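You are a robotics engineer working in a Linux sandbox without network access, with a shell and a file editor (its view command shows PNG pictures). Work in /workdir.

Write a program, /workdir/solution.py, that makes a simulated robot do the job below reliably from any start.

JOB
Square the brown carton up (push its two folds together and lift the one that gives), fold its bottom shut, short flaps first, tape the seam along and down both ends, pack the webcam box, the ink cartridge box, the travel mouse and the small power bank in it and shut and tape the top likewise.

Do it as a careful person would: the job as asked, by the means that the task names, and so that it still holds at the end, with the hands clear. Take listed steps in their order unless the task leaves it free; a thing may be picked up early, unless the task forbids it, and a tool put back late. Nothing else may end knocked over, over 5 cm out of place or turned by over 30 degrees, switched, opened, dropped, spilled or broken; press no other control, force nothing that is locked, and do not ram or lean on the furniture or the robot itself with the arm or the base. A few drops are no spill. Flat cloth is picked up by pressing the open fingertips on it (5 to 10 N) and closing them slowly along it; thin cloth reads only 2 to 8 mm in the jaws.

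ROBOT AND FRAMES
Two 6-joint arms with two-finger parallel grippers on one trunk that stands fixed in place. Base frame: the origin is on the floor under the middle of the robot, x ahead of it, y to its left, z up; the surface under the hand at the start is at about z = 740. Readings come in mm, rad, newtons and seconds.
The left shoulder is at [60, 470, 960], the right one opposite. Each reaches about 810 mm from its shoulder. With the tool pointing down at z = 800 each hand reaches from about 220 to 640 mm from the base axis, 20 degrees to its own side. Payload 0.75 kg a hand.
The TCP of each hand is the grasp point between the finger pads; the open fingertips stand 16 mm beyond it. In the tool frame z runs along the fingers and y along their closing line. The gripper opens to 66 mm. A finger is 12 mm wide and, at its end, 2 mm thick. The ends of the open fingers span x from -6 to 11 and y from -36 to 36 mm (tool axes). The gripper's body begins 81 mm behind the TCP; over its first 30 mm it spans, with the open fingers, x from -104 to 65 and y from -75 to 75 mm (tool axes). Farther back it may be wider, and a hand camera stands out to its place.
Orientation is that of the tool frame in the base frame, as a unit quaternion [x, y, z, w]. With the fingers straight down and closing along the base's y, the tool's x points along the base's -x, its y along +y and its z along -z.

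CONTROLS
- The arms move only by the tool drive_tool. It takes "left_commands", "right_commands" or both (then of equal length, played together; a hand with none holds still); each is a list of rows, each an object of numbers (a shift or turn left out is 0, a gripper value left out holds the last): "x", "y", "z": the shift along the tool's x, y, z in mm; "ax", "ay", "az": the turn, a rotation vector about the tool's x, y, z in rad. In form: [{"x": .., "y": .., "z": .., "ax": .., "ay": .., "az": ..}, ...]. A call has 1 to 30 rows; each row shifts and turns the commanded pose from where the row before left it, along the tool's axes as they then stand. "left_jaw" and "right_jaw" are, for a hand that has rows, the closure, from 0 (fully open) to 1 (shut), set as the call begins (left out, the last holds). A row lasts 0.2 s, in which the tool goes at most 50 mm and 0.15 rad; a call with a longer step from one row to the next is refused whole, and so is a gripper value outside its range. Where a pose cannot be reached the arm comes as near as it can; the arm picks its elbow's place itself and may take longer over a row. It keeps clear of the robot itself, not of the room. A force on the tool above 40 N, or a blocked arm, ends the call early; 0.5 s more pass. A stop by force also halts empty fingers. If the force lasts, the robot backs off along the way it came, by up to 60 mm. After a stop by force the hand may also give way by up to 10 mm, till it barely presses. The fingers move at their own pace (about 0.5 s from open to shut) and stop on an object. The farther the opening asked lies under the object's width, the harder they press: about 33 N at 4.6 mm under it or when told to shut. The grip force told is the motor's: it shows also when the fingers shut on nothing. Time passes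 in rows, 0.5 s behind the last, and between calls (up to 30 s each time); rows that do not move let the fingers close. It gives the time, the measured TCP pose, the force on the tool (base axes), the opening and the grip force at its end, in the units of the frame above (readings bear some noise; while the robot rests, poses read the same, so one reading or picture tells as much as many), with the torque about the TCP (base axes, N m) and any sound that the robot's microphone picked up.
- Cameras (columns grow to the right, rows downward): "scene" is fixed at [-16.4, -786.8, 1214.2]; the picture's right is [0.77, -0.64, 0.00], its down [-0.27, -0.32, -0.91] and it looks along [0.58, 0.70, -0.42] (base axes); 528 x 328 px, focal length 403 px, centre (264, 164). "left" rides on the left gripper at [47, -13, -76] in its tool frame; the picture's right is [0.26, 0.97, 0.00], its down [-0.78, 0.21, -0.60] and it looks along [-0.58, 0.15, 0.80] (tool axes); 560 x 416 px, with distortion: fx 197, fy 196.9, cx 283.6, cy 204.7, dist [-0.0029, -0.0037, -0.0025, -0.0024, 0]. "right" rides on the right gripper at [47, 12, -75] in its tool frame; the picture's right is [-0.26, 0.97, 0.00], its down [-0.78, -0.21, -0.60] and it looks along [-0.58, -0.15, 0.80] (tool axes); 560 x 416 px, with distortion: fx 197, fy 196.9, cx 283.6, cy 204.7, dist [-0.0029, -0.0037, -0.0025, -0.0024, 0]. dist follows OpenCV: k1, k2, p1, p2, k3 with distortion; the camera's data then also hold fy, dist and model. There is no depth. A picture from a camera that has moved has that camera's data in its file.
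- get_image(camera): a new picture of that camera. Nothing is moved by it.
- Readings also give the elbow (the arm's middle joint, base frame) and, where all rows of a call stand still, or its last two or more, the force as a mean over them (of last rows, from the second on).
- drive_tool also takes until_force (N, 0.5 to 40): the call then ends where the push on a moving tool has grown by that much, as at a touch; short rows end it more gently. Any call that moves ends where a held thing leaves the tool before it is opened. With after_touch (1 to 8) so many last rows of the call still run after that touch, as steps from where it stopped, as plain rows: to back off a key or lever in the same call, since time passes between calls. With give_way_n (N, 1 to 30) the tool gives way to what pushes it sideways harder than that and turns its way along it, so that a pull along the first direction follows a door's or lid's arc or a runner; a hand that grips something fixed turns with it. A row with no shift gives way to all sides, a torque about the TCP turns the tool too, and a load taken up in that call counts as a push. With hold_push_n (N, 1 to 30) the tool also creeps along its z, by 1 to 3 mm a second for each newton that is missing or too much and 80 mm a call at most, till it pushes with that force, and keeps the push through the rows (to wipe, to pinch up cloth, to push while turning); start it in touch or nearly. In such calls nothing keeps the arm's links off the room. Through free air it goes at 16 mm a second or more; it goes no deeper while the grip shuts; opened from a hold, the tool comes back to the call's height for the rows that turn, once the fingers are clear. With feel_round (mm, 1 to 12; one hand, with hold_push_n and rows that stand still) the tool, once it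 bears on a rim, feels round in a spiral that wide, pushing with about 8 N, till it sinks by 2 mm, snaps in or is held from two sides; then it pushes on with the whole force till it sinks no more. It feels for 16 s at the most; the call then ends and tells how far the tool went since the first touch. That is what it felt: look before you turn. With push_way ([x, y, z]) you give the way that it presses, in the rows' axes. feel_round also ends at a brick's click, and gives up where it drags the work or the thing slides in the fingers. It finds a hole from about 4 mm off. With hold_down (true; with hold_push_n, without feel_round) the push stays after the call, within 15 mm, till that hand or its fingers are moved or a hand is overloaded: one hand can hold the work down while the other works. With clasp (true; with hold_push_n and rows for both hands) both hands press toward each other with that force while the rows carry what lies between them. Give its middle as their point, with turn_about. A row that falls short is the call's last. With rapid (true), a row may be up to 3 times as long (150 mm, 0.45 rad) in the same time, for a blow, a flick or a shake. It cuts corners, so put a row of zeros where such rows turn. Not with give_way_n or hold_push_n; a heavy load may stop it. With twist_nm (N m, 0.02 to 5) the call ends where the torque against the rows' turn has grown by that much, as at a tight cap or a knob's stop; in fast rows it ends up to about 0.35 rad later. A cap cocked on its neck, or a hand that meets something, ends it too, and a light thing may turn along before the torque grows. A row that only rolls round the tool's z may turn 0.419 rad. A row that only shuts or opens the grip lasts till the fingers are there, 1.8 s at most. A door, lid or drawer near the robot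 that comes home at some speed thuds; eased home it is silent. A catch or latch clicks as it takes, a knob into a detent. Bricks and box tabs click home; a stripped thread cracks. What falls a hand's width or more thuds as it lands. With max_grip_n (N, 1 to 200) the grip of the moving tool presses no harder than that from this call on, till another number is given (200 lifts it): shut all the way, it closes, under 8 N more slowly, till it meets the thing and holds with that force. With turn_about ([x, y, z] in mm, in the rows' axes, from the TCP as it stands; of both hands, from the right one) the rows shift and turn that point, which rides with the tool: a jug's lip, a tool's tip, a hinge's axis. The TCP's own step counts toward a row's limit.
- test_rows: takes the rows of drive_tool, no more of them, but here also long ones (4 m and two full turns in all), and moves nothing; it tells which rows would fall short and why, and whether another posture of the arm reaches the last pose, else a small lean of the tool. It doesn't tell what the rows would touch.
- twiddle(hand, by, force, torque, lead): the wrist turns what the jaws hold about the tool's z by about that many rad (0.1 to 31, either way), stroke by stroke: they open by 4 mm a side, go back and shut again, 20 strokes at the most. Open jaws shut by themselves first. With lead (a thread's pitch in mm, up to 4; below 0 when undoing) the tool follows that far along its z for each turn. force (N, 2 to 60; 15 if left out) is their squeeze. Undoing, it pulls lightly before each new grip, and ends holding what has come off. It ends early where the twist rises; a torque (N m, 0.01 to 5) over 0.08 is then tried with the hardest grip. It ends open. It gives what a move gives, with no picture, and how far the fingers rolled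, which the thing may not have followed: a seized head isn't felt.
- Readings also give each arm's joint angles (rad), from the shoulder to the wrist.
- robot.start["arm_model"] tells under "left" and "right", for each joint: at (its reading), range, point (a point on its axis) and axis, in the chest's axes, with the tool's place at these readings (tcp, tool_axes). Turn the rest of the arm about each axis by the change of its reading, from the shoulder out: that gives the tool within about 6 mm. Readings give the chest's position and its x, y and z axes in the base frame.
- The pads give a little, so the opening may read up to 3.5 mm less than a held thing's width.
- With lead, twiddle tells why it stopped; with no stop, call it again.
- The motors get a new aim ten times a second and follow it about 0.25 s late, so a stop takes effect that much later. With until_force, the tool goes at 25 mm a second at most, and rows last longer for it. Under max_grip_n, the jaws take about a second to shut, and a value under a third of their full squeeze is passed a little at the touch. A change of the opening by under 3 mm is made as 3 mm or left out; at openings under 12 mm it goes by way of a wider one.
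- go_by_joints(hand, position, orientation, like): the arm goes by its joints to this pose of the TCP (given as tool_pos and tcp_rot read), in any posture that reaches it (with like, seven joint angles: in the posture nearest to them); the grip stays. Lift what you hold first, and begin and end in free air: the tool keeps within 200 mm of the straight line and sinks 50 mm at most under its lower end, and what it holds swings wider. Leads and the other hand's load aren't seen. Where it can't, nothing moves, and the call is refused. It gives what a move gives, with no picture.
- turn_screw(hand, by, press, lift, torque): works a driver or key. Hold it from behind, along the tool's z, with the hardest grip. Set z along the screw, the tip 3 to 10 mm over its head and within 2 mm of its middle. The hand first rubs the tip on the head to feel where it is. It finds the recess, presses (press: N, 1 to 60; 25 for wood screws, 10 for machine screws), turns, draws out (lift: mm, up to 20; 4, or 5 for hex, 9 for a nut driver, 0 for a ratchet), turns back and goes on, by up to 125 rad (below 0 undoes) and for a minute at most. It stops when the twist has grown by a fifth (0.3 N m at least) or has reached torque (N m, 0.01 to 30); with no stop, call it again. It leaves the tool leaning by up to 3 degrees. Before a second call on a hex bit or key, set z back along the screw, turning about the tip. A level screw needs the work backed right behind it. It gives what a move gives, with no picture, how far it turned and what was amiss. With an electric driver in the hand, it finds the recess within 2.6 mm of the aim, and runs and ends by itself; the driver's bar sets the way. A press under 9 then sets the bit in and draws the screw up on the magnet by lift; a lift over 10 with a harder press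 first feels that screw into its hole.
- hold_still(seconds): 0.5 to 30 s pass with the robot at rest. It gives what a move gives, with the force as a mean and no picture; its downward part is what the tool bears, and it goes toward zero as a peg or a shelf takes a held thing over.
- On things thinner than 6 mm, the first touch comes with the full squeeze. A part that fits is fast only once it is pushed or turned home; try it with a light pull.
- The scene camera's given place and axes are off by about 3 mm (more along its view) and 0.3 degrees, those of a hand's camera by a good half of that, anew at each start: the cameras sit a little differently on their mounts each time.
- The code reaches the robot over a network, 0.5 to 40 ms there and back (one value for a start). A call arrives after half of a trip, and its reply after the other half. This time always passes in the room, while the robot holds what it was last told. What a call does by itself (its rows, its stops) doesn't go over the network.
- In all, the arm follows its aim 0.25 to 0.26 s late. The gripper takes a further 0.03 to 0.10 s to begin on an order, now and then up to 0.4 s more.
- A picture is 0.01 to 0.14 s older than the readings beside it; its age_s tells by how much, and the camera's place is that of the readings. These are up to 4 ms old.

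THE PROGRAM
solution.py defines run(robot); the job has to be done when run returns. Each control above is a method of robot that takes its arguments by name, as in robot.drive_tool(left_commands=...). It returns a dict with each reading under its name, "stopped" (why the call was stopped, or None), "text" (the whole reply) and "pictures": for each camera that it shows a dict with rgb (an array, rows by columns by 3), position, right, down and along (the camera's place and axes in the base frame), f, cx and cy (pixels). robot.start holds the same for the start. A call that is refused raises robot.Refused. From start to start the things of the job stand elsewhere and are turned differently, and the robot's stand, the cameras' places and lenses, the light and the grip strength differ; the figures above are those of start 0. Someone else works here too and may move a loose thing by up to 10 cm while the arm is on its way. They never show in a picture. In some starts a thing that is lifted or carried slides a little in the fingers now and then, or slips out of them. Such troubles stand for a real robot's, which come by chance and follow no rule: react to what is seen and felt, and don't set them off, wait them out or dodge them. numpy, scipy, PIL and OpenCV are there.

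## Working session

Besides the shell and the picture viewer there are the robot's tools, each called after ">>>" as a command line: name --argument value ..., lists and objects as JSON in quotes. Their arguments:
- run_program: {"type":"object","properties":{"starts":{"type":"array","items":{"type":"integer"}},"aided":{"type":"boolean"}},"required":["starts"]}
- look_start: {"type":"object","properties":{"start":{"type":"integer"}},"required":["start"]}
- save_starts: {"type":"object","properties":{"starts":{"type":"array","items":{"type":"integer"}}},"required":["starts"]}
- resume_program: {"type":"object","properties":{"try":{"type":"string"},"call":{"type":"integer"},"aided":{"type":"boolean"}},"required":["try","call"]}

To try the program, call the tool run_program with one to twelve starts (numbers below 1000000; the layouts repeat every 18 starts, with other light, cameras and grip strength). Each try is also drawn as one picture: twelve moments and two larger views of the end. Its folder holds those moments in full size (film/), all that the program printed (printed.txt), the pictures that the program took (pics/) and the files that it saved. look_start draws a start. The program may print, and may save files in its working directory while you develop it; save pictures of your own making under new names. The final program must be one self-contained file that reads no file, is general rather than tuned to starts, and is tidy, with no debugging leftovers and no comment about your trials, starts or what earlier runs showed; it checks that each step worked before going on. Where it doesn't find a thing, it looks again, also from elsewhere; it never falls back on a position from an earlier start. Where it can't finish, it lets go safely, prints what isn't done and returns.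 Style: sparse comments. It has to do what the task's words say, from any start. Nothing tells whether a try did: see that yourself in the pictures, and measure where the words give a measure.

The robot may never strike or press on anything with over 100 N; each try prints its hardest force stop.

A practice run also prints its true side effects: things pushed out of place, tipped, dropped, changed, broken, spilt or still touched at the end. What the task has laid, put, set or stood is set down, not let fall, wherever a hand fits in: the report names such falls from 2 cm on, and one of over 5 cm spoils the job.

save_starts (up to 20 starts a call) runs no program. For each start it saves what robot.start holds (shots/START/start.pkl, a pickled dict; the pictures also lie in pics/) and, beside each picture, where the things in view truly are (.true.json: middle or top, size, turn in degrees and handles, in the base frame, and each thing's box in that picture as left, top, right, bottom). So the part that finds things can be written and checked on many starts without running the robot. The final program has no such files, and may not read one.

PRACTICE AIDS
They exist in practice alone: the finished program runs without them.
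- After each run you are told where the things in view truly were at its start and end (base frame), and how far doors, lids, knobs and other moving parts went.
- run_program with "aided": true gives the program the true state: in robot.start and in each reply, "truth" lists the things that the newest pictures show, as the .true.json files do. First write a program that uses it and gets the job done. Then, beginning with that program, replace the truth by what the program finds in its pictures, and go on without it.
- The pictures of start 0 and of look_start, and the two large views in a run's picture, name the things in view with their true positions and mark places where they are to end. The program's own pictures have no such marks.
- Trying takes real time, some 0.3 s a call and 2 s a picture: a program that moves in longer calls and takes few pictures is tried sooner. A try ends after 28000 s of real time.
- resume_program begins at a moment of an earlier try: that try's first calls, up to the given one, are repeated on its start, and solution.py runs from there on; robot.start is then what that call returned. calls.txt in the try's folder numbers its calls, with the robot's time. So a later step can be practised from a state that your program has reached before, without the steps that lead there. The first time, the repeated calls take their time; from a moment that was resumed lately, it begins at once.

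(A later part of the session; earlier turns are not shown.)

```bash
cd /workdir; ls; ls src dev runs | head -150; wc -l src/*.py
```

```text
dev
pics
runs
shots
solution.py
src
start0
v
dev:
ba.py
dry.py
dry2.py
e1.py
ed.py
enh.py
fitk.py
g1.py
g10.py
g2.py
g3.py
g4.py
g5.py
g6.py
g7.py
g8.py
g9.py
gl.sh
l.sh
lib0.py
mk.sh
mont.py
off.py
p5_066.py
pics.py
plot.py
reach.py
reach2.py
show.sh
smoke.py
src_071
steps.py
t1.py
t10.py
t2.py
t3.py
t4.py
t5.py
t6.py
t7.py
t8.py
t9.py
vis.py
zoom.py

runs:
002_start4
003_start8
004_start17
005_start17
006_start13
007_start13
008_start17
009_start17
010_start17
011_start17
012_start17
013_start17
014_start17
015_start17
016_start17
017_start17
018_start17
019_start17
020_start17
021_start17
022_start17
023_start17
024_start17
025_start17
026_start17
027_start17
028_start17
029_start17
030_start17
031_start17
032_start17
033_start17
034_start17
035_start17
036_start17
037_start17
038_start17
039_start17
040_start17
041_start17
041_start3
042_start17
043_start17
044_start17
045_start17
046_start17
047_start17
048_start17
049_start17
050_start17
051_start17
052_start17
053_start17
054_start17
055_start17
056_start0
056_start1
056_start10
056_start11
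056_start2
056_start3
056_start4
056_start5
056_start6
056_start7
056_start8
056_start9
057_start12
057_start13
057_start14
057_start15
057_start16
057_start17
058_start0
058_start17
058_start4
058_start8
059_start0
059_start17
059_start8
060_start17
061_start0
061_start3
061_start8
062_start17
063_start17
064_start17
065_start17
066_start17
067_start17
068_start17
069_start17
070_start17
071_start17
072_start18
072_start21
072_start23
072_start26
072_start32
072_start35

src:
build.py
     4 src/build.py
   166 src/dev.py
     3 src/e.py
     8 src/mk.py
   212 src/p1_geometry.py
   147 src/p2_body.py
   141 src/p3_views.py
   354 src/p4_shapes.py
   879 src/p5_steps.py
    76 src/p6_job.py
    35 src/x1.py
  2025 total
```

```bash
cd /workdir; cat src/p1_geometry.py src/p2_body.py
```

```text
"""Makes up a flat carton, tapes its bottom, packs four things into it and tapes its top."""
from contextlib import suppress
from dataclasses import dataclass, replace
from itertools import combinations, cycle, product

import cv2
import numpy as np
from scipy.spatial import ConvexHull
from scipy.spatial.transform import Rotation

EX, EY, EZ = np.eye(3)
HANDS = ('left', 'right')
TABLE = 740.0


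class Setback(Exception):
    """A step went wrong and may be tried again."""


# ---------------------------------------------------------------- geometry
# Lengths are mm and angles degrees. A pose is a pair (position, rotation matrix).

def vec(*values):
    return np.array(values, float)


def norm(v):
    return float(np.linalg.norm(v))


def unit(v):
    return v / (np.linalg.norm(v, axis=-1, keepdims=True) + 1e-12)


def sin(angle):
    return np.sin(np.radians(angle))


def cos(angle):
    return np.cos(np.radians(angle))


def wrap(angle, period=360):
    return (angle + period / 2) % period - period / 2


def heading(v):
    return float(np.degrees(np.arctan2(v[1], v[0])))


def toward(azimuth):
    return vec(cos(azimuth), sin(azimuth), 0)


def rot(axis, angle=1.0):
    return cv2.Rodrigues(np.radians(np.asarray(axis, float) * angle))[0]


def turn_between(a, b):
    return np.degrees(Rotation.from_matrix(b @ a.T).as_rotvec())


def blend(a, b, share):
    return a[0] + share * (b[0] - a[0]), rot(turn_between(a[1], b[1]), share) @ a[1]


def moved(pose, shift):
    return pose[0] + shift, pose[1]


def placed(points, pose):
    return pose[0] + points @ pose[1].T


def joined(outer, inner):
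    return placed(inner[0], outer), outer[1] @ inner[1]


def inverse(pose):
    return -pose[0] @ pose[1], pose[1].T


def frame(z, y):
    z = unit(z)
    y = unit(y - z * (y @ z))
    return np.c_[np.cross(y, z), y, z]


def tool(azimuth, lean=0, roll=0):
    """Fingers leaning from straight down toward the azimuth."""
    return rot(EZ, azimuth) @ rot(EY, 180 - lean) @ rot(EZ, roll)


TIP, FRONT_OF_TIP, BACK_OF_TIP = (3, 0, 16), (-4, 0, 16), (9, 0, 16)


def on(point, rotation, spot=TIP):
    """The pose that brings a spot of the tool to the point."""
    return point - rotation @ vec(*spot), rotation


def corners(xs, ys, zs):
    return np.array(list(product(xs, ys, zs)), float)


def hand_parts(opening):
    """The gripper as convex lumps in the tool frame."""
    gap = opening / 2
    fingers = [np.r_[corners((-4, 10), (gap, gap + 2), (16,)), corners((-26, 26), (gap, gap + 26), (-43, -72))]
               * (1, side, 1) for side in (1, -1)]
    return fingers + [corners((-30, 30), (-75, 75), (-72, -98)), corners((40, 62), (-22, 22), (-72, -95)),
                      corners((-118, -70), (-21, 21), (-100, -143)), corners((-35, 35), (-35, 35), (-98, -220))]


HAND_POINTS = vec(*(a + share * (b - a) for part in hand_parts(66) for a, b in combinations(part, 2)
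                    for share in (0, 0.33, 0.67, 1)))


def room(points, blocks):
    """How far the points keep from blocks, each a pose and half sizes."""
    return min([(np.abs(placed(points, inverse(pose))) - half).max(axis=1).min() for pose, half in blocks] + [999])


class Arm:
    LOW = vec(-172, -100, 30, -172, 4, -172)
    HIGH = vec(172, 68, 170, 172, 124, 172)
    STIFFNESS = vec(66, 280, 280, 70, 200, 10)
    UPPER, LOWER, HAND, CRANK = 305.9, 300.0, 200.0, 11.23

    def __init__(self, name):
        self.side = 1 if name == 'left' else -1
        self.shoulder = vec(60, 470 * self.side, 960)
        self.offsets = np.zeros(6)
        self.mount = np.zeros(6)

    def chain(self, q):
        """Joint axes, points on them and the tool's pose."""
        upper = rot(EZ, -self.side * q[0])
        lower = upper @ rot(EY, q[1] + q[2])
        rolled = lower @ rot(EZ, -self.side * q[3])
        hand = rolled @ rot(EY, q[4]) @ rot(EZ, -self.side * q[5])
        elbow = self.shoulder + self.UPPER * upper @ rot(EY, q[1] + self.CRANK)[:, 2]
        wrist = elbow + self.LOWER * lower[:, 2]
        axes = [-self.side * EZ, upper[:, 1], upper[:, 1], -self.side * lower[:, 2], rolled[:, 1],
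                -self.side * hand[:, 2]]
        points = [self.shoulder, self.shoulder, elbow, wrist, wrist, wrist]
        return np.array(axes), np.array(points), (wrist + self.HAND * hand[:, 2], hand)

    def pose(self, q):
        return self.chain(q)[2]

    def stretch(self, pose):
        return norm(pose[0] - self.HAND * pose[1][:, 2] - self.shoulder)

    def solve(self, pose):
        wrist = pose[0] - self.HAND * pose[1][:, 2] - self.shoulder
        bend = np.arccos(np.clip((wrist @ wrist - self.UPPER ** 2 - self.LOWER ** 2)
                                 / (2 * self.UPPER * self.LOWER), -1, 1))
        slope = (np.arctan2(norm(wrist[:2]), wrist[2])
                 - np.arctan2(self.LOWER * np.sin(bend), self.UPPER + self.LOWER * np.cos(bend)))
        slope, bend = np.degrees([slope, bend])
        m = (rot(EZ, heading(wrist)) @ rot(EY, slope + bend)).T @ pose[1]
        return vec(-self.side * heading(wrist), slope - self.CRANK, bend + self.CRANK,
                   -self.side * heading(m[:, 2]), np.degrees(np.arccos(np.clip(m[2, 2], -1, 1))),
                   -self.side * heading((-m[2, 0], m[2, 1])))

    def allows(self, q):
        return bool((q > self.LOW).all() and (q < self.HIGH).all())

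    def within_reach(self, pose):
        """The pose, drawn in a little if the arm would be overstretched."""
        for _ in range(20):
            q = self.solve(pose)
            if q[1] < self.HIGH[1] - 1 and q[2] > self.LOW[2] + 2:
                break
            pose = moved(pose, 2 * unit(self.shoulder - pose[0] + self.HAND * pose[1][:, 2]))
        return pose

    def ease(self, pose):
        """Above zero where the arm holds the pose well clear of its limits."""
        q = self.solve(pose)
        return min(575 - self.stretch(pose), 3 * (64 - q[1]), 2 * (160 - q[2]), 2 * (160 - abs(q[3])), 3 * (q[4] - 15),
                   2 * (162 - abs(q[5])))

    def radial(self, point):
        return heading(point - self.shoulder)

    def touching(self, point):
        """Shut fingers on a point, as upright as the reach lets them be."""
        return max((on(point, tool(self.radial(point), lean), BACK_OF_TIP) for lean in range(15, 51, 5)),
                   key=lambda pose: min(15, self.ease(pose)))

    def gaze(self, target, distance, lean, azimuth=None):
        """The pose in which the hand's camera sees the target past the fingers."""
        azimuth = self.radial(target) if azimuth is None else azimuth
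        poses = [on(target - (distance + farther) * tool(azimuth, lean + flatter + 7)[:, 2], tool(azimuth, lean + flatter),
                    (47, -13 * self.side, -76))
                 for farther, flatter in ((0, 0), (0, 8), (0, 16), (40, 24), (100, 26), (200, 30), (0, -12), (0, -24))]
        return max(poses, key=lambda pose: min(0, self.ease(pose)))

    def carry(self, pose, q, change):
        """Where something fixed to the tool gets to when the joints change."""
        before, after = self.pose(q), self.pose(q + change)
        turn = after[1] @ before[1].T
        return after[0] + turn @ (pose[0] - before[0]), turn @ pose[1]

    def bearing(self, pose, force, point):
        """The command under which the soft arm, held at the pose, pushes on the point with the force."""
        q = self.solve(pose)
        axes, points, _ = self.chain(q)
        torques = np.cross(axes, point - points) @ force / 1000
        return self.carry(pose, q, np.degrees(torques / self.STIFFNESS))


# ---------------------------------------------------------------- moving

class Body:
    """Drives the arms to true poses and takes pictures."""

    SAG = vec(0, 0, 5)

    def __init__(self, robot):
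        self.robot = robot
        self.reply = robot.start
        self.arms = {hand: Arm(hand) for hand in HANDS}
        self.scene_mount = np.zeros(6)
        self.gains = {camera: np.ones(3) for camera in HANDS + ('scene',)}
        self.aim = {hand: self.reading(hand) for hand in HANDS}
        self.goal = dict(self.aim)
        self.bias = {hand: (np.zeros(3), np.zeros(3)) for hand in HANDS}
        self.load = {hand: np.zeros((0, 3)) for hand in HANDS}
        self.obstacles = []
        self.heard = ''

    def reading(self, hand):
        return vec(*self.reply[hand + '_tool_pos']), Rotation.from_quat(self.reply[hand + '_tcp_rot']).as_matrix()

    def joints(self, hand):
        return np.degrees(self.reply[hand + '_joint angles'])[[0, 1, 3, 4, 5, 6]]

    def opening(self, hand):
        return self.reply[hand + '_opening']

    def pose(self, hand):
        arm = self.arms[hand]
        return arm.carry(self.reading(hand), self.joints(hand), arm.offsets)

    def command_for(self, hand, pose):
        arm = self.arms[hand]
        position, rotation = arm.carry(pose, arm.solve(pose), -arm.offsets)
        return arm.within_reach((position + self.bias[hand][0], rot(self.bias[hand][1]) @ rotation))

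    def play(self, tracks, rest=0, **options):
        """Sends the hands along lists of commanded poses, one row for each."""
        rows = {}
        for hand, track in tracks.items():
            steps = [np.r_[a[1].T @ (b[0] - a[0]), np.radians(a[1].T @ turn_between(a[1], b[1]))]
                     for a, b in zip([self.aim[hand]] + track, track)] + [np.zeros(6)] * rest
            rows[hand] = [dict(zip(('x', 'y', 'z', 'ax', 'ay', 'az'), map(float, step))) for step in steps]
        for first in range(0, max(map(len, rows.values())), 30):
            self.reply = self.robot.drive_tool(**{hand + '_commands': rows[hand][first:first + 30] for hand in rows},
                                               **options)
            self.heard += ' '.join(line for line in self.reply['text'].splitlines() if 'heard' in line)
            if self.reply['stopped'] or 'out of reach' in self.reply['text']:
                for hand in tracks:
                    self.aim[hand], self.goal[hand] = self.reading(hand), self.pose(hand)
                raise Setback(self.reply['stopped'] or 'a pose was out of reach')
            self.aim.update({hand: track[:first + 30][-1] for hand, track in tracks.items() if track})

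    def go(self, step=30, rest=0, **ways):
        """Moves hands along straight lines through poses; further arguments go to the drive."""
        paths = {hand: ways.pop(hand) for hand in HANDS if hand in ways}
        paths = {hand: path if isinstance(path, list) else [path] for hand, path in paths.items()}
        tracks = {hand: [self.aim[hand]] for hand in paths}
        for poses in zip(*paths.values()):
            legs = {hand: (tracks[hand][-1], self.command_for(hand, pose)) for hand, pose in zip(paths, poses)}
            count = max(max(norm(b[0] - a[0]) / step, norm(turn_between(a[1], b[1])) / 7) for a, b in legs.values())
            done = 0
            while done < 0.9999:
                share = min(1 / np.ceil(count + 1e-6), 1 - done)
                for _ in range(4):
                    ahead = {hand: blend(*legs[hand], done + share) for hand in legs}
                    swing = max(np.abs(wrap(self.arms[hand].solve(ahead[hand])
                                            - self.arms[hand].solve(tracks[hand][-1]))).max() for hand in legs)
                    if swing < 11:
                        break
                    share /= 2
                else:
                    share *= 2
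                done += share
                for hand in legs:
                    tracks[hand].append(ahead[hand])
        self.play({hand: track[1:] for hand, track in tracks.items()}, rest, **ways)
        self.goal.update({hand: path[-1] for hand, path in paths.items()})

    def settle(self, *hands, within=2.5):
        """Takes up what the soft joints leave of the way."""
        for _ in range(2):
            off = []
            for hand in hands:
                (position, rotation), goal = self.pose(hand), self.goal[hand]
                if within < norm(goal[0] - position) < 45:
                    shift, turn = self.bias[hand]
                    self.bias[hand] = shift + goal[0] - position, turn + turn_between(rotation, goal[1])
                    off.append(hand)
            if off:
                self.go(rest=1, **{hand: self.goal[hand] for hand in off})

    def lift(self, height, *hands):
        self.go(step=25, **{hand: moved(self.pose(hand), height * EZ) for hand in hands})

    def clearance(self, hand, pose):
        points = placed(np.r_[HAND_POINTS, self.load[hand]], pose)
        return min(points[:, 2].min() - TABLE - 55, room(points, self.obstacles))

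    def swing(self, hand, pose):
        """A way by the joints, arched as far as it takes to keep clear."""
        arm = self.arms[hand]
        start, end = arm.solve(self.aim[hand]), arm.solve(self.command_for(hand, pose))
        if not arm.allows(end):
            raise Setback('a pose is out of reach')
        shares = np.linspace(0, 1, 25)[:, None]
        needed = min(35, *(self.clearance(hand, arm.pose(q)) - 2 for q in (start, end)))
        best = None
        for arch in (0, 6, 12, 20, 30):
            way = start + shares * (end - start) - arch * np.sin(np.pi * shares) ** 0.7 * vec(0, 1, 0, 0, 0, 0)
            gap = min(self.clearance(hand, arm.pose(q)) for q in way)
            if best is None or gap > best[0]:
                best = gap, way
            if gap >= needed:
                break
        return best[1]

    def travel(self, step=38, rest=2, **ways):
        """Takes hands through free air to poses."""
        poses = {hand: ways.pop(hand) for hand in HANDS if hand in ways}
        routes, count = {}, 1
        for hand, pose in poses.items():
            self.bias[hand] = self.SAG, np.zeros(3)
            way = self.swing(hand, pose)
            stops = [self.arms[hand].pose(q) for q in way]
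            costs = np.cumsum([0] + [max(norm(b[0] - a[0]) / step, norm(turn_between(a[1], b[1])) / 7.5,
                                         np.abs(change).max() / 10, 1e-6)
                                     for a, b, change in zip(stops, stops[1:], np.diff(way, axis=0))])
            routes[hand] = way, costs / costs[-1]
            count = max(count, int(costs[-1]) + 2)
        shares = np.linspace(0, 1, count + 1)[1:]
        self.play({hand: [self.arms[hand].pose(vec(*(np.interp(share, costs, joint) for joint in way.T)))
                          for share in shares] for hand, (way, costs) in routes.items()}, rest, **ways)
        self.goal.update(poses)

    def grip(self, hand, width, force=200):
        self.play({hand: []}, 6 if width == 0 else 3, max_grip_n=force, **{hand + '_jaw': 1 - width / 66})

    def wait(self, seconds):
        self.reply = self.robot.hold_still(seconds=seconds)

    def look(self, *cameras):
        return [View(self, camera, self.robot.get_image(camera=camera)['pictures'][camera]) for camera in cameras]
```

```bash
cd /workdir; cat src/p3_views.py src/p4_shapes.py
```

```text
# ---------------------------------------------------------------- pictures

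class View:
    """A picture without distortion, with its camera's calibrated pose."""

    def __init__(self, body, camera, picture):
        self.camera = camera
        self.focal = vec(picture['f'], picture.get('fy', picture['f']))
        self.centre = vec(picture['cx'], picture['cy']) - 0.5
        lens = np.r_[np.c_[np.diag(self.focal), self.centre], [EZ]]
        self.rgb = cv2.undistort(np.maximum(picture['rgb'], 1), lens, vec(*picture.get('dist', [0] * 5)))
        self.given = vec(*picture['position']), frame(vec(*picture['along']), vec(*picture['down']))
        self.joints = {hand: body.joints(hand) for hand in HANDS}
        self.openings = {hand: body.opening(hand) for hand in HANDS}
        self.gain = body.gains[camera]
        self.place(body)
        self.clear = self.unhidden(body)
        self.blurred = {}

    def place(self, body):
        pose, mount = self.given, body.scene_mount
        if self.camera in HANDS:
            arm = body.arms[self.camera]
            pose, mount = arm.carry(pose, self.joints[self.camera], arm.offsets), arm.mount
        self.position, self.axes = pose[0] + pose[1] @ mount[:3], pose[1] @ rot(mount[3:])

    def project(self, points):
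        local = (points - self.position) @ self.axes
        depth = local[..., 2:]
        return np.where(depth > 5, self.centre + self.focal * local[..., :2] / np.maximum(depth, 5), -1e4)

    def rays(self, pixels):
        flat = (pixels - self.centre) / self.focal
        return unit(np.c_[flat, np.ones(len(flat))] @ self.axes.T)

    def outline(self, points):
        """The outline of a convex lump, cut off in front of the camera."""
        depth = (points - self.position) @ self.axes[:, 2] - 10
        cuts = [a + (b - a) * da / (da - db) for (a, da), (b, db) in combinations(zip(points, depth), 2)
                if da * db < 0] if depth.min() < 0 else []
        points = np.array(list(points[depth > 0]) + cuts)
        return cv2.convexHull(self.project(points).round().astype(np.int32)) if len(points) else None

    def unhidden(self, body):
        hidden = (self.rgb.max(axis=2) == 0).astype(np.uint8)
        for hand, arm in body.arms.items():
            _, points, pose = arm.chain(self.joints[hand] + arm.offsets)
            parts = [placed(part, pose) for part in hand_parts(self.openings[hand])]
            if hand == self.camera:
                parts = parts[:2]
            else:
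                link = corners((-32, 32), (-32, 32), (-32, 32))
                parts += [np.r_[points[1] + link, points[2] + link], np.r_[points[2] + link, points[3] + link]]
            for outline in map(self.outline, parts):
                if outline is not None:
                    cv2.fillConvexPoly(hidden, outline, 1)
        hidden[[0, -1]] = hidden[:, [0, -1]] = 1
        return cv2.dilate(hidden, np.ones((7, 7), np.uint8)) == 0

    def read(self, image, points):
        """The values of an image of this view at a table of points."""
        return cv2.remap(image.astype(np.float32, copy=False), self.project(points).astype(np.float32), None,
                         cv2.INTER_LINEAR)

    def shades(self):
        return np.log(cv2.GaussianBlur(self.rgb * self.gain, None, 0.8) + 6).astype(np.float32)

    def edges(self, blur):
        """Thin edges as vectors at twice their normal's angle, spread over some pixels."""
        if not self.blurred:
            channels = self.shades() @ vec((0.3, 0.5, 0.2), (1.5, 0, -1.5), (1, -2, 1)).T
            dy, dx = np.gradient(channels, axis=(0, 1))
            field = ((dx + 1j * dy) ** 2).sum(axis=2)
            power, across = np.abs(field).astype(np.float32), np.exp(0.5j * np.angle(field))
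            grid = np.dstack(np.meshgrid(*map(np.arange, power.shape[::-1])))
            beside = [cv2.remap(power, (grid + side * np.dstack([across.real, across.imag])).astype(np.float32), None,
                                cv2.INTER_LINEAR) for side in (1, -1)]
            field *= self.clear * (power >= np.maximum(*beside)) / (power + 0.022 ** 2)
            self.blurred[0] = np.dstack([field.real, field.imag]).astype(np.float32)
        if blur not in self.blurred:
            self.blurred[blur] = cv2.GaussianBlur(self.blurred[0], None, blur) * np.float32(2.5 * blur)
        return self.blurred[blur]


def matches(views):
    """Pixels of pairs of views that show the same spot."""
    sift, found = cv2.SIFT_create(2500, 4, 0.012), []
    for view in views:
        grey = cv2.resize(cv2.cvtColor(view.rgb, cv2.COLOR_RGB2GRAY), None, fx=2, fy=2, interpolation=cv2.INTER_CUBIC)
        keys, marks = sift.detectAndCompute(grey, cv2.resize(view.clear.astype(np.uint8), None, fx=2, fy=2))
        if len(keys) > 20:
            pixels = np.array([key.pt for key in keys]) / 2 - 0.375
            found.append((view, pixels, np.sqrt(marks / marks.sum(axis=1, keepdims=True))))
    pairs = []
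    for (a, pixels_a, marks_a), (b, pixels_b, marks_b) in combinations(found, 2):
        unlike = 2 - 2 * marks_a @ marks_b.T
        nearest = np.partition(unlike, 1, axis=1)
        good = nearest[:, 0] < 0.55 * nearest[:, 1]
        pa, pb = pixels_a[good], pixels_b[unlike.argmin(axis=1)[good]]
        good = np.abs(parallax_error(a, b, pa, pb)) < 30
        if good.sum() >= 12:
            pa, pb = pa[good], pb[good]
            good = cv2.findEssentialMat((pa - a.centre) / a.focal, (pb - b.centre) / b.focal, np.eye(3), cv2.RANSAC,
                                        0.999, 0.005)[1]
            if good is not None and good.sum() >= 10:
                good = np.flatnonzero(good)
                good = good[::len(good) // 80 + 1]
                pairs.append((a, b, pa[good], pb[good]))
    return pairs


def parallax_error(a, b, pixels_a, pixels_b):
    """By how many pixels the rays of two views miss each other."""
    base, rays_a, rays_b = unit(a.position - b.position), a.rays(pixels_a), b.rays(pixels_b)
    normal = np.cross(base, rays_a)
    return 200 * (normal * rays_b).sum(axis=1) / np.sqrt((normal ** 2 + np.cross(base, rays_b) ** 2).sum(axis=1) + 1e-4)


def calibrate(body, views):
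    """Finds the joint offsets and camera mounts under which all views agree."""
    spread = np.r_[np.tile([1, 0.6, 0.6, 2.5, 1, 2.5, 2, 2, 4, 0.2, 0.2, 0.2], 2), 3, 3, 6, 0.3, 0.3, 0.3]
    pairs = matches(views)
    if sum(len(pair[2]) for pair in pairs) < 200:
        raise Setback('too little is seen twice')

    def errors(x):
        left, right = body.arms.values()
        left.offsets, left.mount, right.offsets, right.mount, body.scene_mount = (x * spread).reshape(5, 6)
        for view in views:
            view.place(body)
        return np.concatenate([parallax_error(*pair) for pair in pairs])

    x = np.zeros(len(spread))
    for scale in np.r_[np.geomspace(8, 0.4, 14), [0.4] * 4]:
        error = errors(x)
        slope = np.array([(errors(x + 0.01 * step) - error) / 0.01 for step in np.eye(len(x))]).T
        weighted = slope.T / (1 + (error / scale) ** 2) / (4 * scale ** 2)
        x -= np.linalg.solve(weighted @ slope + np.eye(len(x)), weighted @ error + x)
    return float(np.median(np.abs(errors(x))))


# ---------------------------------------------------------------- shapes and their fitting

class Lump:
    """A convex solid."""

    def __init__(self, points):
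        hull = ConvexHull(points)
        face, corner = np.nonzero(hull.neighbors > np.arange(len(hull.neighbors))[:, None])
        self.points, self.planes, self.sides = points, hull.equations, (face, hull.neighbors[face, corner])
        self.ends = points[hull.simplices[face[:, None], (corner[:, None] + [1, 2]) % 3]]
        self.sharp = (self.planes[self.sides[0], :3] * self.planes[self.sides[1], :3]).sum(axis=1) < 0.5

    def lines(self, eye):
        facing = self.planes @ np.r_[eye, 1] > 0
        a, b = facing[self.sides[0]], facing[self.sides[1]]
        return self.ends[(a != b) | (a & self.sharp)]

    def hides(self, points, eye):
        height = points @ self.planes[:, :3].T + self.planes[:, 3] + 0.2
        slope = (eye - points) @ self.planes[:, :3].T
        crossing = -height / np.where(np.abs(slope) < 1e-9, 1e-9, slope)
        return np.where(slope < 0, crossing, 0.008).max(axis=1) < np.where(slope < 0, 1, crossing).min(axis=1)


def sheet(*quad):
    quad = vec(*quad)
    half = 0.5 * unit(np.cross(quad[1] - quad[0], quad[3] - quad[0]))
    return Lump(np.r_[quad + half, quad - half])


def drum(x, y, radius, heights):
    return Lump(vec(*(vec(x, y, z) + radius * toward(angle) for z in heights for angle in range(0, 360, 12))))


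def trace(view, lumps, pose, screens=()):
    """Points on the edges that the view would see, and the vectors that its edge field should have there."""
    eye = (view.position - pose[0]) @ pose[1]
    lines = np.concatenate([lump.lines(eye) for lump in lumps])
    pixels = view.project(placed(lines, pose))
    run = (pixels[:, 1] - pixels[:, 0]) @ [1, 1j]
    length = np.where((np.abs(pixels) < 2000).all(axis=(1, 2)), np.abs(run), 0)
    marks, reach = np.arange(0, length.sum(), 2.5), np.cumsum(length)
    line = np.searchsorted(reach, marks, 'right').clip(0, len(lines) - 1)
    share = ((reach[line] - marks) / length[line])[:, None]
    points = share * lines[line, 0] + (1 - share) * lines[line, 1]
    for lump in list(lumps) + list(screens):
        seen = ~lump.hides(points, eye)
        points, line = points[seen], line[seen]
    points = placed(points, pose)
    pixels = view.project(points).round().astype(int)
    kept = np.flatnonzero((pixels >= 0).all(axis=1) & (pixels < view.clear.shape[::-1]).all(axis=1))
    kept = kept[view.clear[pixels[kept, 1], pixels[kept, 0]]]
    kept = kept[np.unique(pixels[kept] // 3 @ [1, 1000], return_index=True)[1]]
    normal = -(run[line[kept]] / length[line[kept]]) ** 2
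    return points[kept], np.c_[normal.real, normal.imag]


def support(views, lumps, pose, moves=np.zeros((1, 6)), grain=2.0, screens=()):
    """How well the edges show after each move (shift and turn), and how many points tell."""
    turns = Rotation.from_rotvec(moves[:, 3:], degrees=True).as_matrix()
    total, count = np.zeros(len(moves)), 0
    for view in views:
        points, normals = trace(view, lumps, pose, screens)
        if len(points) < 5:
            continue
        every = len(points) * len(moves) // 150000 + 1
        blur = np.clip(grain * view.focal[0] / norm(points.mean(axis=0) - view.position), 1.1, 8)
        tried = (points[::every] - pose[0]) @ turns.transpose(0, 2, 1) + (pose[0] + moves[:, None, :3])
        field = view.read(view.edges(1.1 * 1.5 ** np.round(np.log(blur / 1.1) / np.log(1.5))), tried)
        total += len(points) * (field * normals[::every]).sum(axis=2).clip(-0.3, 0.9).mean(axis=1)
        count += len(points)
    return total / (count + 10), count


def fit(views, lumps, pose, freedom, screens=()):
    """Moves the shape within its freedom (rows of greatest shift and turn) to where its edges show best."""
    size = np.concatenate([lump.points for lump in lumps]).std(axis=0).max()
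    reach = np.linalg.norm(freedom * np.repeat([1, np.radians(1.5 * size)], 3), axis=1)
    dice = np.random.default_rng(0)

    def best(pose, grain, span, number):
        shares = np.minimum(1, span / reach)
        count = int(np.clip(np.prod(np.maximum(1, 2.4 * shares * reach / grain)), 250, 25000))
        moves = np.r_[np.zeros((1, len(reach))), dice.uniform(-1, 1, (count, len(reach)))] * shares
        scores = support(views, lumps, pose, moves @ freedom, grain, screens)[0]
        for _ in range(number):
            move = moves[scores.argmax()]
            scores[(np.abs(moves - move) * reach).max(axis=1) < 2.5 * grain] = -1
            move = move @ freedom
            yield pose[0] + move[:3], rot(move[3:]) @ pose[1]

    coarse, found = np.clip(reach.max() / 5, 2.5, 9), []
    for guess in best(pose, coarse, reach.max(), 1 + int(min(reach.max() / 12, 5))):
        for grain, span in ((0.6 * coarse, 1.5 * coarse), (2, coarse), (1, 2.5)):
            guess = next(best(guess, grain, span, 1))
        found.append((guess, support(views, lumps, guess, screens=screens)[0][0]))
    return max(found, key=lambda result: result[1])


def sliding(shift, turn):
    return np.diag(vec(shift, shift, 0, 0, 0, turn))[[0, 1, 5]]


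@dataclass(frozen=True)
class Carton:
    """The tube's axis is z. Flaps are in the order -x, +x, +y, -y; those at +z are the upper ones."""
    pose: tuple
    shear: float = 90
    upper: tuple = (0, 0, 0, 0)
    lower: tuple = (0, 0, 0, 0)

    @classmethod
    def lying(cls, spot, yaw, shear=90, **flaps):
        """On the table with its +y wall, whose middle is at the spot."""
        along = toward(yaw)
        centre = vec(*spot[:2], TABLE + 3.7 + 75 * sin(shear)) + 75 * cos(shear) * along
        return cls((centre, np.c_[along, -EZ, np.cross(EZ, along)]), shear, **flaps)

    @classmethod
    def standing(cls, spot, yaw, taped):
        return cls((vec(*spot[:2], TABLE + (52.4 if taped else 126.5)), rot(EZ, yaw)), 90 if taped else 96,
                   lower=(90 * taped,) * 4)

    @property
    def yaw(self):
        return heading(self.pose[1][:, 0])

    @property
    def upright(self):
        return self.pose[1][2, 2] > 0.5

    @property
    def spot(self):
        return vec(*(self.pose[0] - 75 * cos(self.shear) * self.pose[1][:, 0])[:2], TABLE)

    def rim(self, x, y, z=0):
        """A point, measured from the middle of the upper rim."""
        return placed(vec(x, y, 50.5 + z), self.pose)

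    def flap_way(self, index, angle):
        """The direction from the hinge of an upper flap to its edge, when it is folded in by the angle."""
        return self.pose[1] @ (cos(angle) * EZ + sin(angle) * (EX, -EX, -EY, EY)[index])

    def on_flap(self, index, angle, out, along=0, off=0):
        """A point that far out on an upper flap at this angle, and off its outer face."""
        hinge = ((-111, along, -3.5), (111, along, -3.5), (along, 76), (along, -76))[index]
        return self.rim(*hinge) + out * self.flap_way(index, angle) + off * self.flap_way(index, angle - 90)

    def sheared(self, shear):
        if self.upright:
            return replace(self, shear=shear)
        return self.lying(self.spot, self.yaw, shear, upper=self.upper, lower=self.lower)

    def folded(self, index, angle):
        return replace(self, upper=self.upper[:index] + (angle,) + self.upper[index + 1:])

    def shape(self):
        lean, half = 75 * cos(self.shear), 75 * sin(self.shear) + 2
        posts = vec((-111 + lean, -half, 0), (-111 - lean, half, 0), (111 - lean, half, 0), (111 + lean, -half, 0))
        walls = [(posts[i], posts[(i + 1) % 4], height) for i, height in ((0, 47), (2, 47), (1, 50.5), (3, 50.5))]
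        lumps = [sheet(a - height * EZ, b - height * EZ, b + height * EZ, a + height * EZ) for a, b, height in walls]
        for end, angles in ((EZ, self.upper), (-EZ, self.lower)):
            for (a, b, height), angle in zip(walls, angles):
                along = unit(b - a)
                out = 75.5 * (cos(angle) * end + sin(angle) * np.cross(along, EZ))
                a, b = a + 3 * along + height * end, b - 3 * along + height * end
                lumps.append(sheet(a, b, b + out, a + out))
        return lumps

    def block(self):
        points = np.concatenate([lump.points for lump in self.shape()])
        low, high = points.min(axis=0), points.max(axis=0)
        return (placed((low + high) / 2, self.pose), self.pose[1]), (high - low) / 2

    def evidence(self, views, grain=2.0):
        quality, count = support(views, self.shape(), self.pose, grain=grain)
        return (quality[0] - 0.15) * count

    def fitted(self, views, shift, turn):
        pose, quality = fit(views, self.shape(), self.pose, sliding(shift, turn))
        return replace(self, pose=pose), quality

    def with_flaps_seen(self, views, indices, angles):
        carton = self
        for index in indices:
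            carton = max((carton.folded(index, angle) for angle in angles), key=lambda c: c.evidence(views, 4))
            carton = max((carton.folded(index, carton.upper[index] + change) for change in range(-4, 5, 2)),
                         key=lambda c: c.evidence(views))
        return carton


@dataclass(frozen=True)
class Item:
    """Its pose is that of the middle of its foot; x runs along its length."""
    name: str
    colour: str
    size: tuple
    bite: float
    rounded: bool = False
    pose: tuple = None

    def shape(self):
        length, width, height = self.size
        if not self.rounded:
            return [Lump(corners((-length / 2, length / 2), (-width / 2, width / 2), (0, height)))]
        return [Lump(vec(*(13 * EZ + (cos(rise) * toward(angle) + sin(rise) * EZ)
                           * (length / 2, width / 2, height - 13 if rise > 0 else 13)
                           for rise in (-50, -20, 0, 20, 40, 60, 80) for angle in range(0, 360, 15))))]

    def block(self):
        return moved(self.pose, self.size[2] / 2 * EZ), vec(*self.size) / 2

    def grip(self, pitch, turn):
        """The hand's pose on it, leaning along its length."""
        yaw = heading(self.pose[1][:, 0]) + turn
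        return on(self.pose[0] + 0.6 * pitch * toward(yaw) + (self.size[2] - self.bite) * EZ, tool(yaw, pitch))


ITEMS = (Item('ink cartridge box', 'purple', (90, 36, 48), 19), Item('webcam box', 'green', (85, 52, 50), 21),
         Item('travel mouse', 'red', (94, 55, 33), 26, True), Item('small power bank', 'white', (98, 44, 23), 17))
ROLLER, HUB = vec(236.5, -33, 0), vec(130, 28, 0)
GUN = [Lump(corners((-55, 75), (-9.5, 9.5), (-15, 15))), drum(*HUB[:2], 52, (-24, 24)), drum(*HUB[:2], 36, (-25, 25)),
       drum(*ROLLER[:2], 12, (-26, 26))]


# ---------------------------------------------------------------- finding things

WOOD = vec(165, 128, 83)


def coloured(shades, colour):
    red, green, blue = np.moveaxis(shades, -1, 0)
    return {'green': lambda: (green - red > 0.12) & (green - blue > 0.02),
            'purple': lambda: (blue - green > 0.12) & (red - green > 0.03),
            'red': lambda: (red - green > 0.65) & (green - blue < 0.35),
            'blue': lambda: (blue - red > 0.3) & (green > red),
            'orange': lambda: (red - green > 0.36) & (green - blue > 0.52),
            'white': lambda: (np.abs(red - blue - 0.1) < 0.2) & (np.abs(red - green) < 0.18) & (green > 4.6),
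            'wood': lambda: (np.abs(red - blue - 0.65) < 0.22) & (np.abs(red - green - 0.24) < 0.1) & (green > 4.2)}[colour]()


class Plan:
    """The table from above, as a grid."""

    CELL = 4.0

    def __init__(self, xs=(140, 860), ys=(-900, 640)):
        self.x, self.y = np.arange(*xs, self.CELL), np.arange(*ys, self.CELL)
        self.points = np.stack(np.meshgrid(self.x, self.y, [TABLE], indexing='ij'), axis=-1)[:, :, 0]

    def paint(self, views, image_of, height=0):
        """The mean of what the views show at a height over the table; steep, near views count most."""
        total, weights = 0, 1e-9
        for view in views:
            points = self.points + height * EZ
            rays = view.position - points
            weight = (rays[..., 2] ** 2 * view.focal[0] / (rays ** 2).sum(axis=2) ** 1.5) ** 2
            weight = weight * (view.read(view.clear, points) > 0.99)
            total, weights = total + weight * view.read(image_of(view), points), weights + weight
        return total / (weights + 2e-4)

    def share(self, views, colour, height=0):
        return self.paint(views, lambda view: coloured(view.shades(), colour), height)

    def spots(self, views, colour, height, radius, allowed=True):
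        """Middles of patches of a colour, the plainest first."""
        share = self.share(views, colour, height)
        strength = allowed * (cv2.GaussianBlur(share, None, 0.5 * radius / self.CELL)
                              - cv2.GaussianBlur(share, None, 2.5 * radius / self.CELL))
        for _ in range(3):
            spot, value = self.points.reshape(-1, 3)[strength.argmax()], strength.max()
            if value > 0.06:
                yield spot, value
            strength[np.linalg.norm(self.points - spot, axis=2) < 2.5 * radius] = 0


def balance(body, views):
    """Sets the cameras' gains so that the table has the same colour in all of them."""
    patch = corners(range(330, 560, 10), range(-560, 100, 10), (TABLE,))[None]
    for camera, gain in body.gains.items():
        colours = np.concatenate([view.read(view.rgb, patch)[view.read(view.clear, patch) > 0.99]
                                  for view in views if view.camera == camera] + [WOOD[None]])
        colours = colours[np.abs(np.log((colours[:, 0] + 1) / (colours[:, 2] + 1)) - 0.68) < 0.25]
        gain[:] = WOOD / np.median(colours[colours[:, 0] >= np.median(colours[:, 0])], axis=0)


def sharpest(views, point, number):
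    """The views that have the point and its surroundings largest."""
    ring = point + corners((-60, 0, 60), (-60, 0, 60), (0,))[None]
    return sorted(views, key=lambda view: -view.read(view.clear, ring).mean() * view.focal[0]
                  * (view.position - point)[2] / norm(view.position - point) ** 2)[:number]


def find_item(views, item, plan, allowed, sure=0.25):
    """The item where its colour and its edges are seen, or None."""
    shape, found = item.shape(), [(0, None)]
    for spot, strength in plan.spots(views, item.colour, 0.8 * item.size[2], 24, allowed):
        near = sharpest(views, spot, 5)
        poses = [(spot, rot(EZ, yaw)) for yaw in range(0, 180, 15)]
        shifts = np.c_[corners(range(-16, 17, 4), range(-16, 17, 4), (0,)), np.zeros((81, 3))]
        poses.sort(key=lambda pose: -support(near, shape, pose, shifts, 4)[0].max())
        for pose in poses[:2]:
            pose, quality = fit(near, shape, pose, sliding(18, 14))
            found.append((quality * strength ** 0.5 * (quality > sure), replace(item, pose=pose)))
    return max(found, key=lambda result: result[0])[1]


def find_outline(views, item, plan, allowed):
    """The item by its edges alone, for white on white."""
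    shape, spots, guesses = item.shape(), plan.points[allowed], []
    tiles = np.round(spots[:, :2] / 100)
    for tile in np.unique(tiles, axis=0):
        inside = spots[(tiles == tile).all(axis=1)]
        middle = inside.mean(axis=0)
        for yaw in range(0, 180, 9):
            scores = support(views, shape, (middle, rot(EZ, yaw)), np.c_[inside - middle, 0 * inside], 3)[0]
            guesses.append((scores.max(), (inside[scores.argmax()], rot(EZ, yaw))))
    guesses.sort(key=lambda guess: -guess[0])
    pose, quality = max((fit(views, shape, pose, sliding(8, 7)) for _, pose in guesses[:8]), key=lambda found: found[1])
    return replace(item, pose=pose) if quality > 0.44 else None


def find_flat_carton(views):
    found = []
    for x in (310, 410, 510):
        near = sharpest(views, vec(x, -230, TABLE), 6)
        for yaw in range(-130, -49, 20):
            carton = Carton.lying((x, -170), yaw, 2)
            found.append(Carton(fit(near, carton.shape(), carton.pose, sliding(1, 12) * (60, 230, 0, 0, 0, 1))[0], 2))
    carton = max(found, key=lambda carton: carton.evidence(views, 3))
    carton, quality = carton.fitted(sharpest(views, carton.pose[0], 8), 8, 3)
    return carton if quality > 0.25 else None


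def find_gun(views, plan):
    found = [(None, 0.25)]
    for spot, _ in plan.spots(views, 'blue', 54, 30, plan.points[..., 1] < -200):
        near = sharpest(views, spot, 6)
        poses = [(spot + 29 * EZ - rot(EZ, yaw) @ HUB, rot(EZ, yaw)) for yaw in range(-70, 71, 4)]
        pose = max(poses, key=lambda pose: support(near, GUN, pose, grain=6)[0][0])
        found.append(fit(near, GUN, pose, sliding(15, 6)))
    return max(found, key=lambda result: result[1])[0]


def map_table(views, plan):
    """The wooden top's front edge and left edge, and the cells that show a bare top."""
    wood, white = plan.share(views, 'wood') > 0.5, plan.share(views, 'white') > 0.5
    front = plan.x[np.argmax(wood[:, (plan.y > -700) & (plan.y < 100)].mean(axis=1) > 0.6)]
    deep = (plan.x > front) & (plan.x < front + 450)
    left = plan.y[np.flatnonzero(wood[deep].mean(axis=0) > 0.3)[-1]]
    x, y = plan.points[..., 0], plan.points[..., 1]
    return front, left, (x > front) & ((wood & (y < left)) | (white & (y > left + 15)))
```

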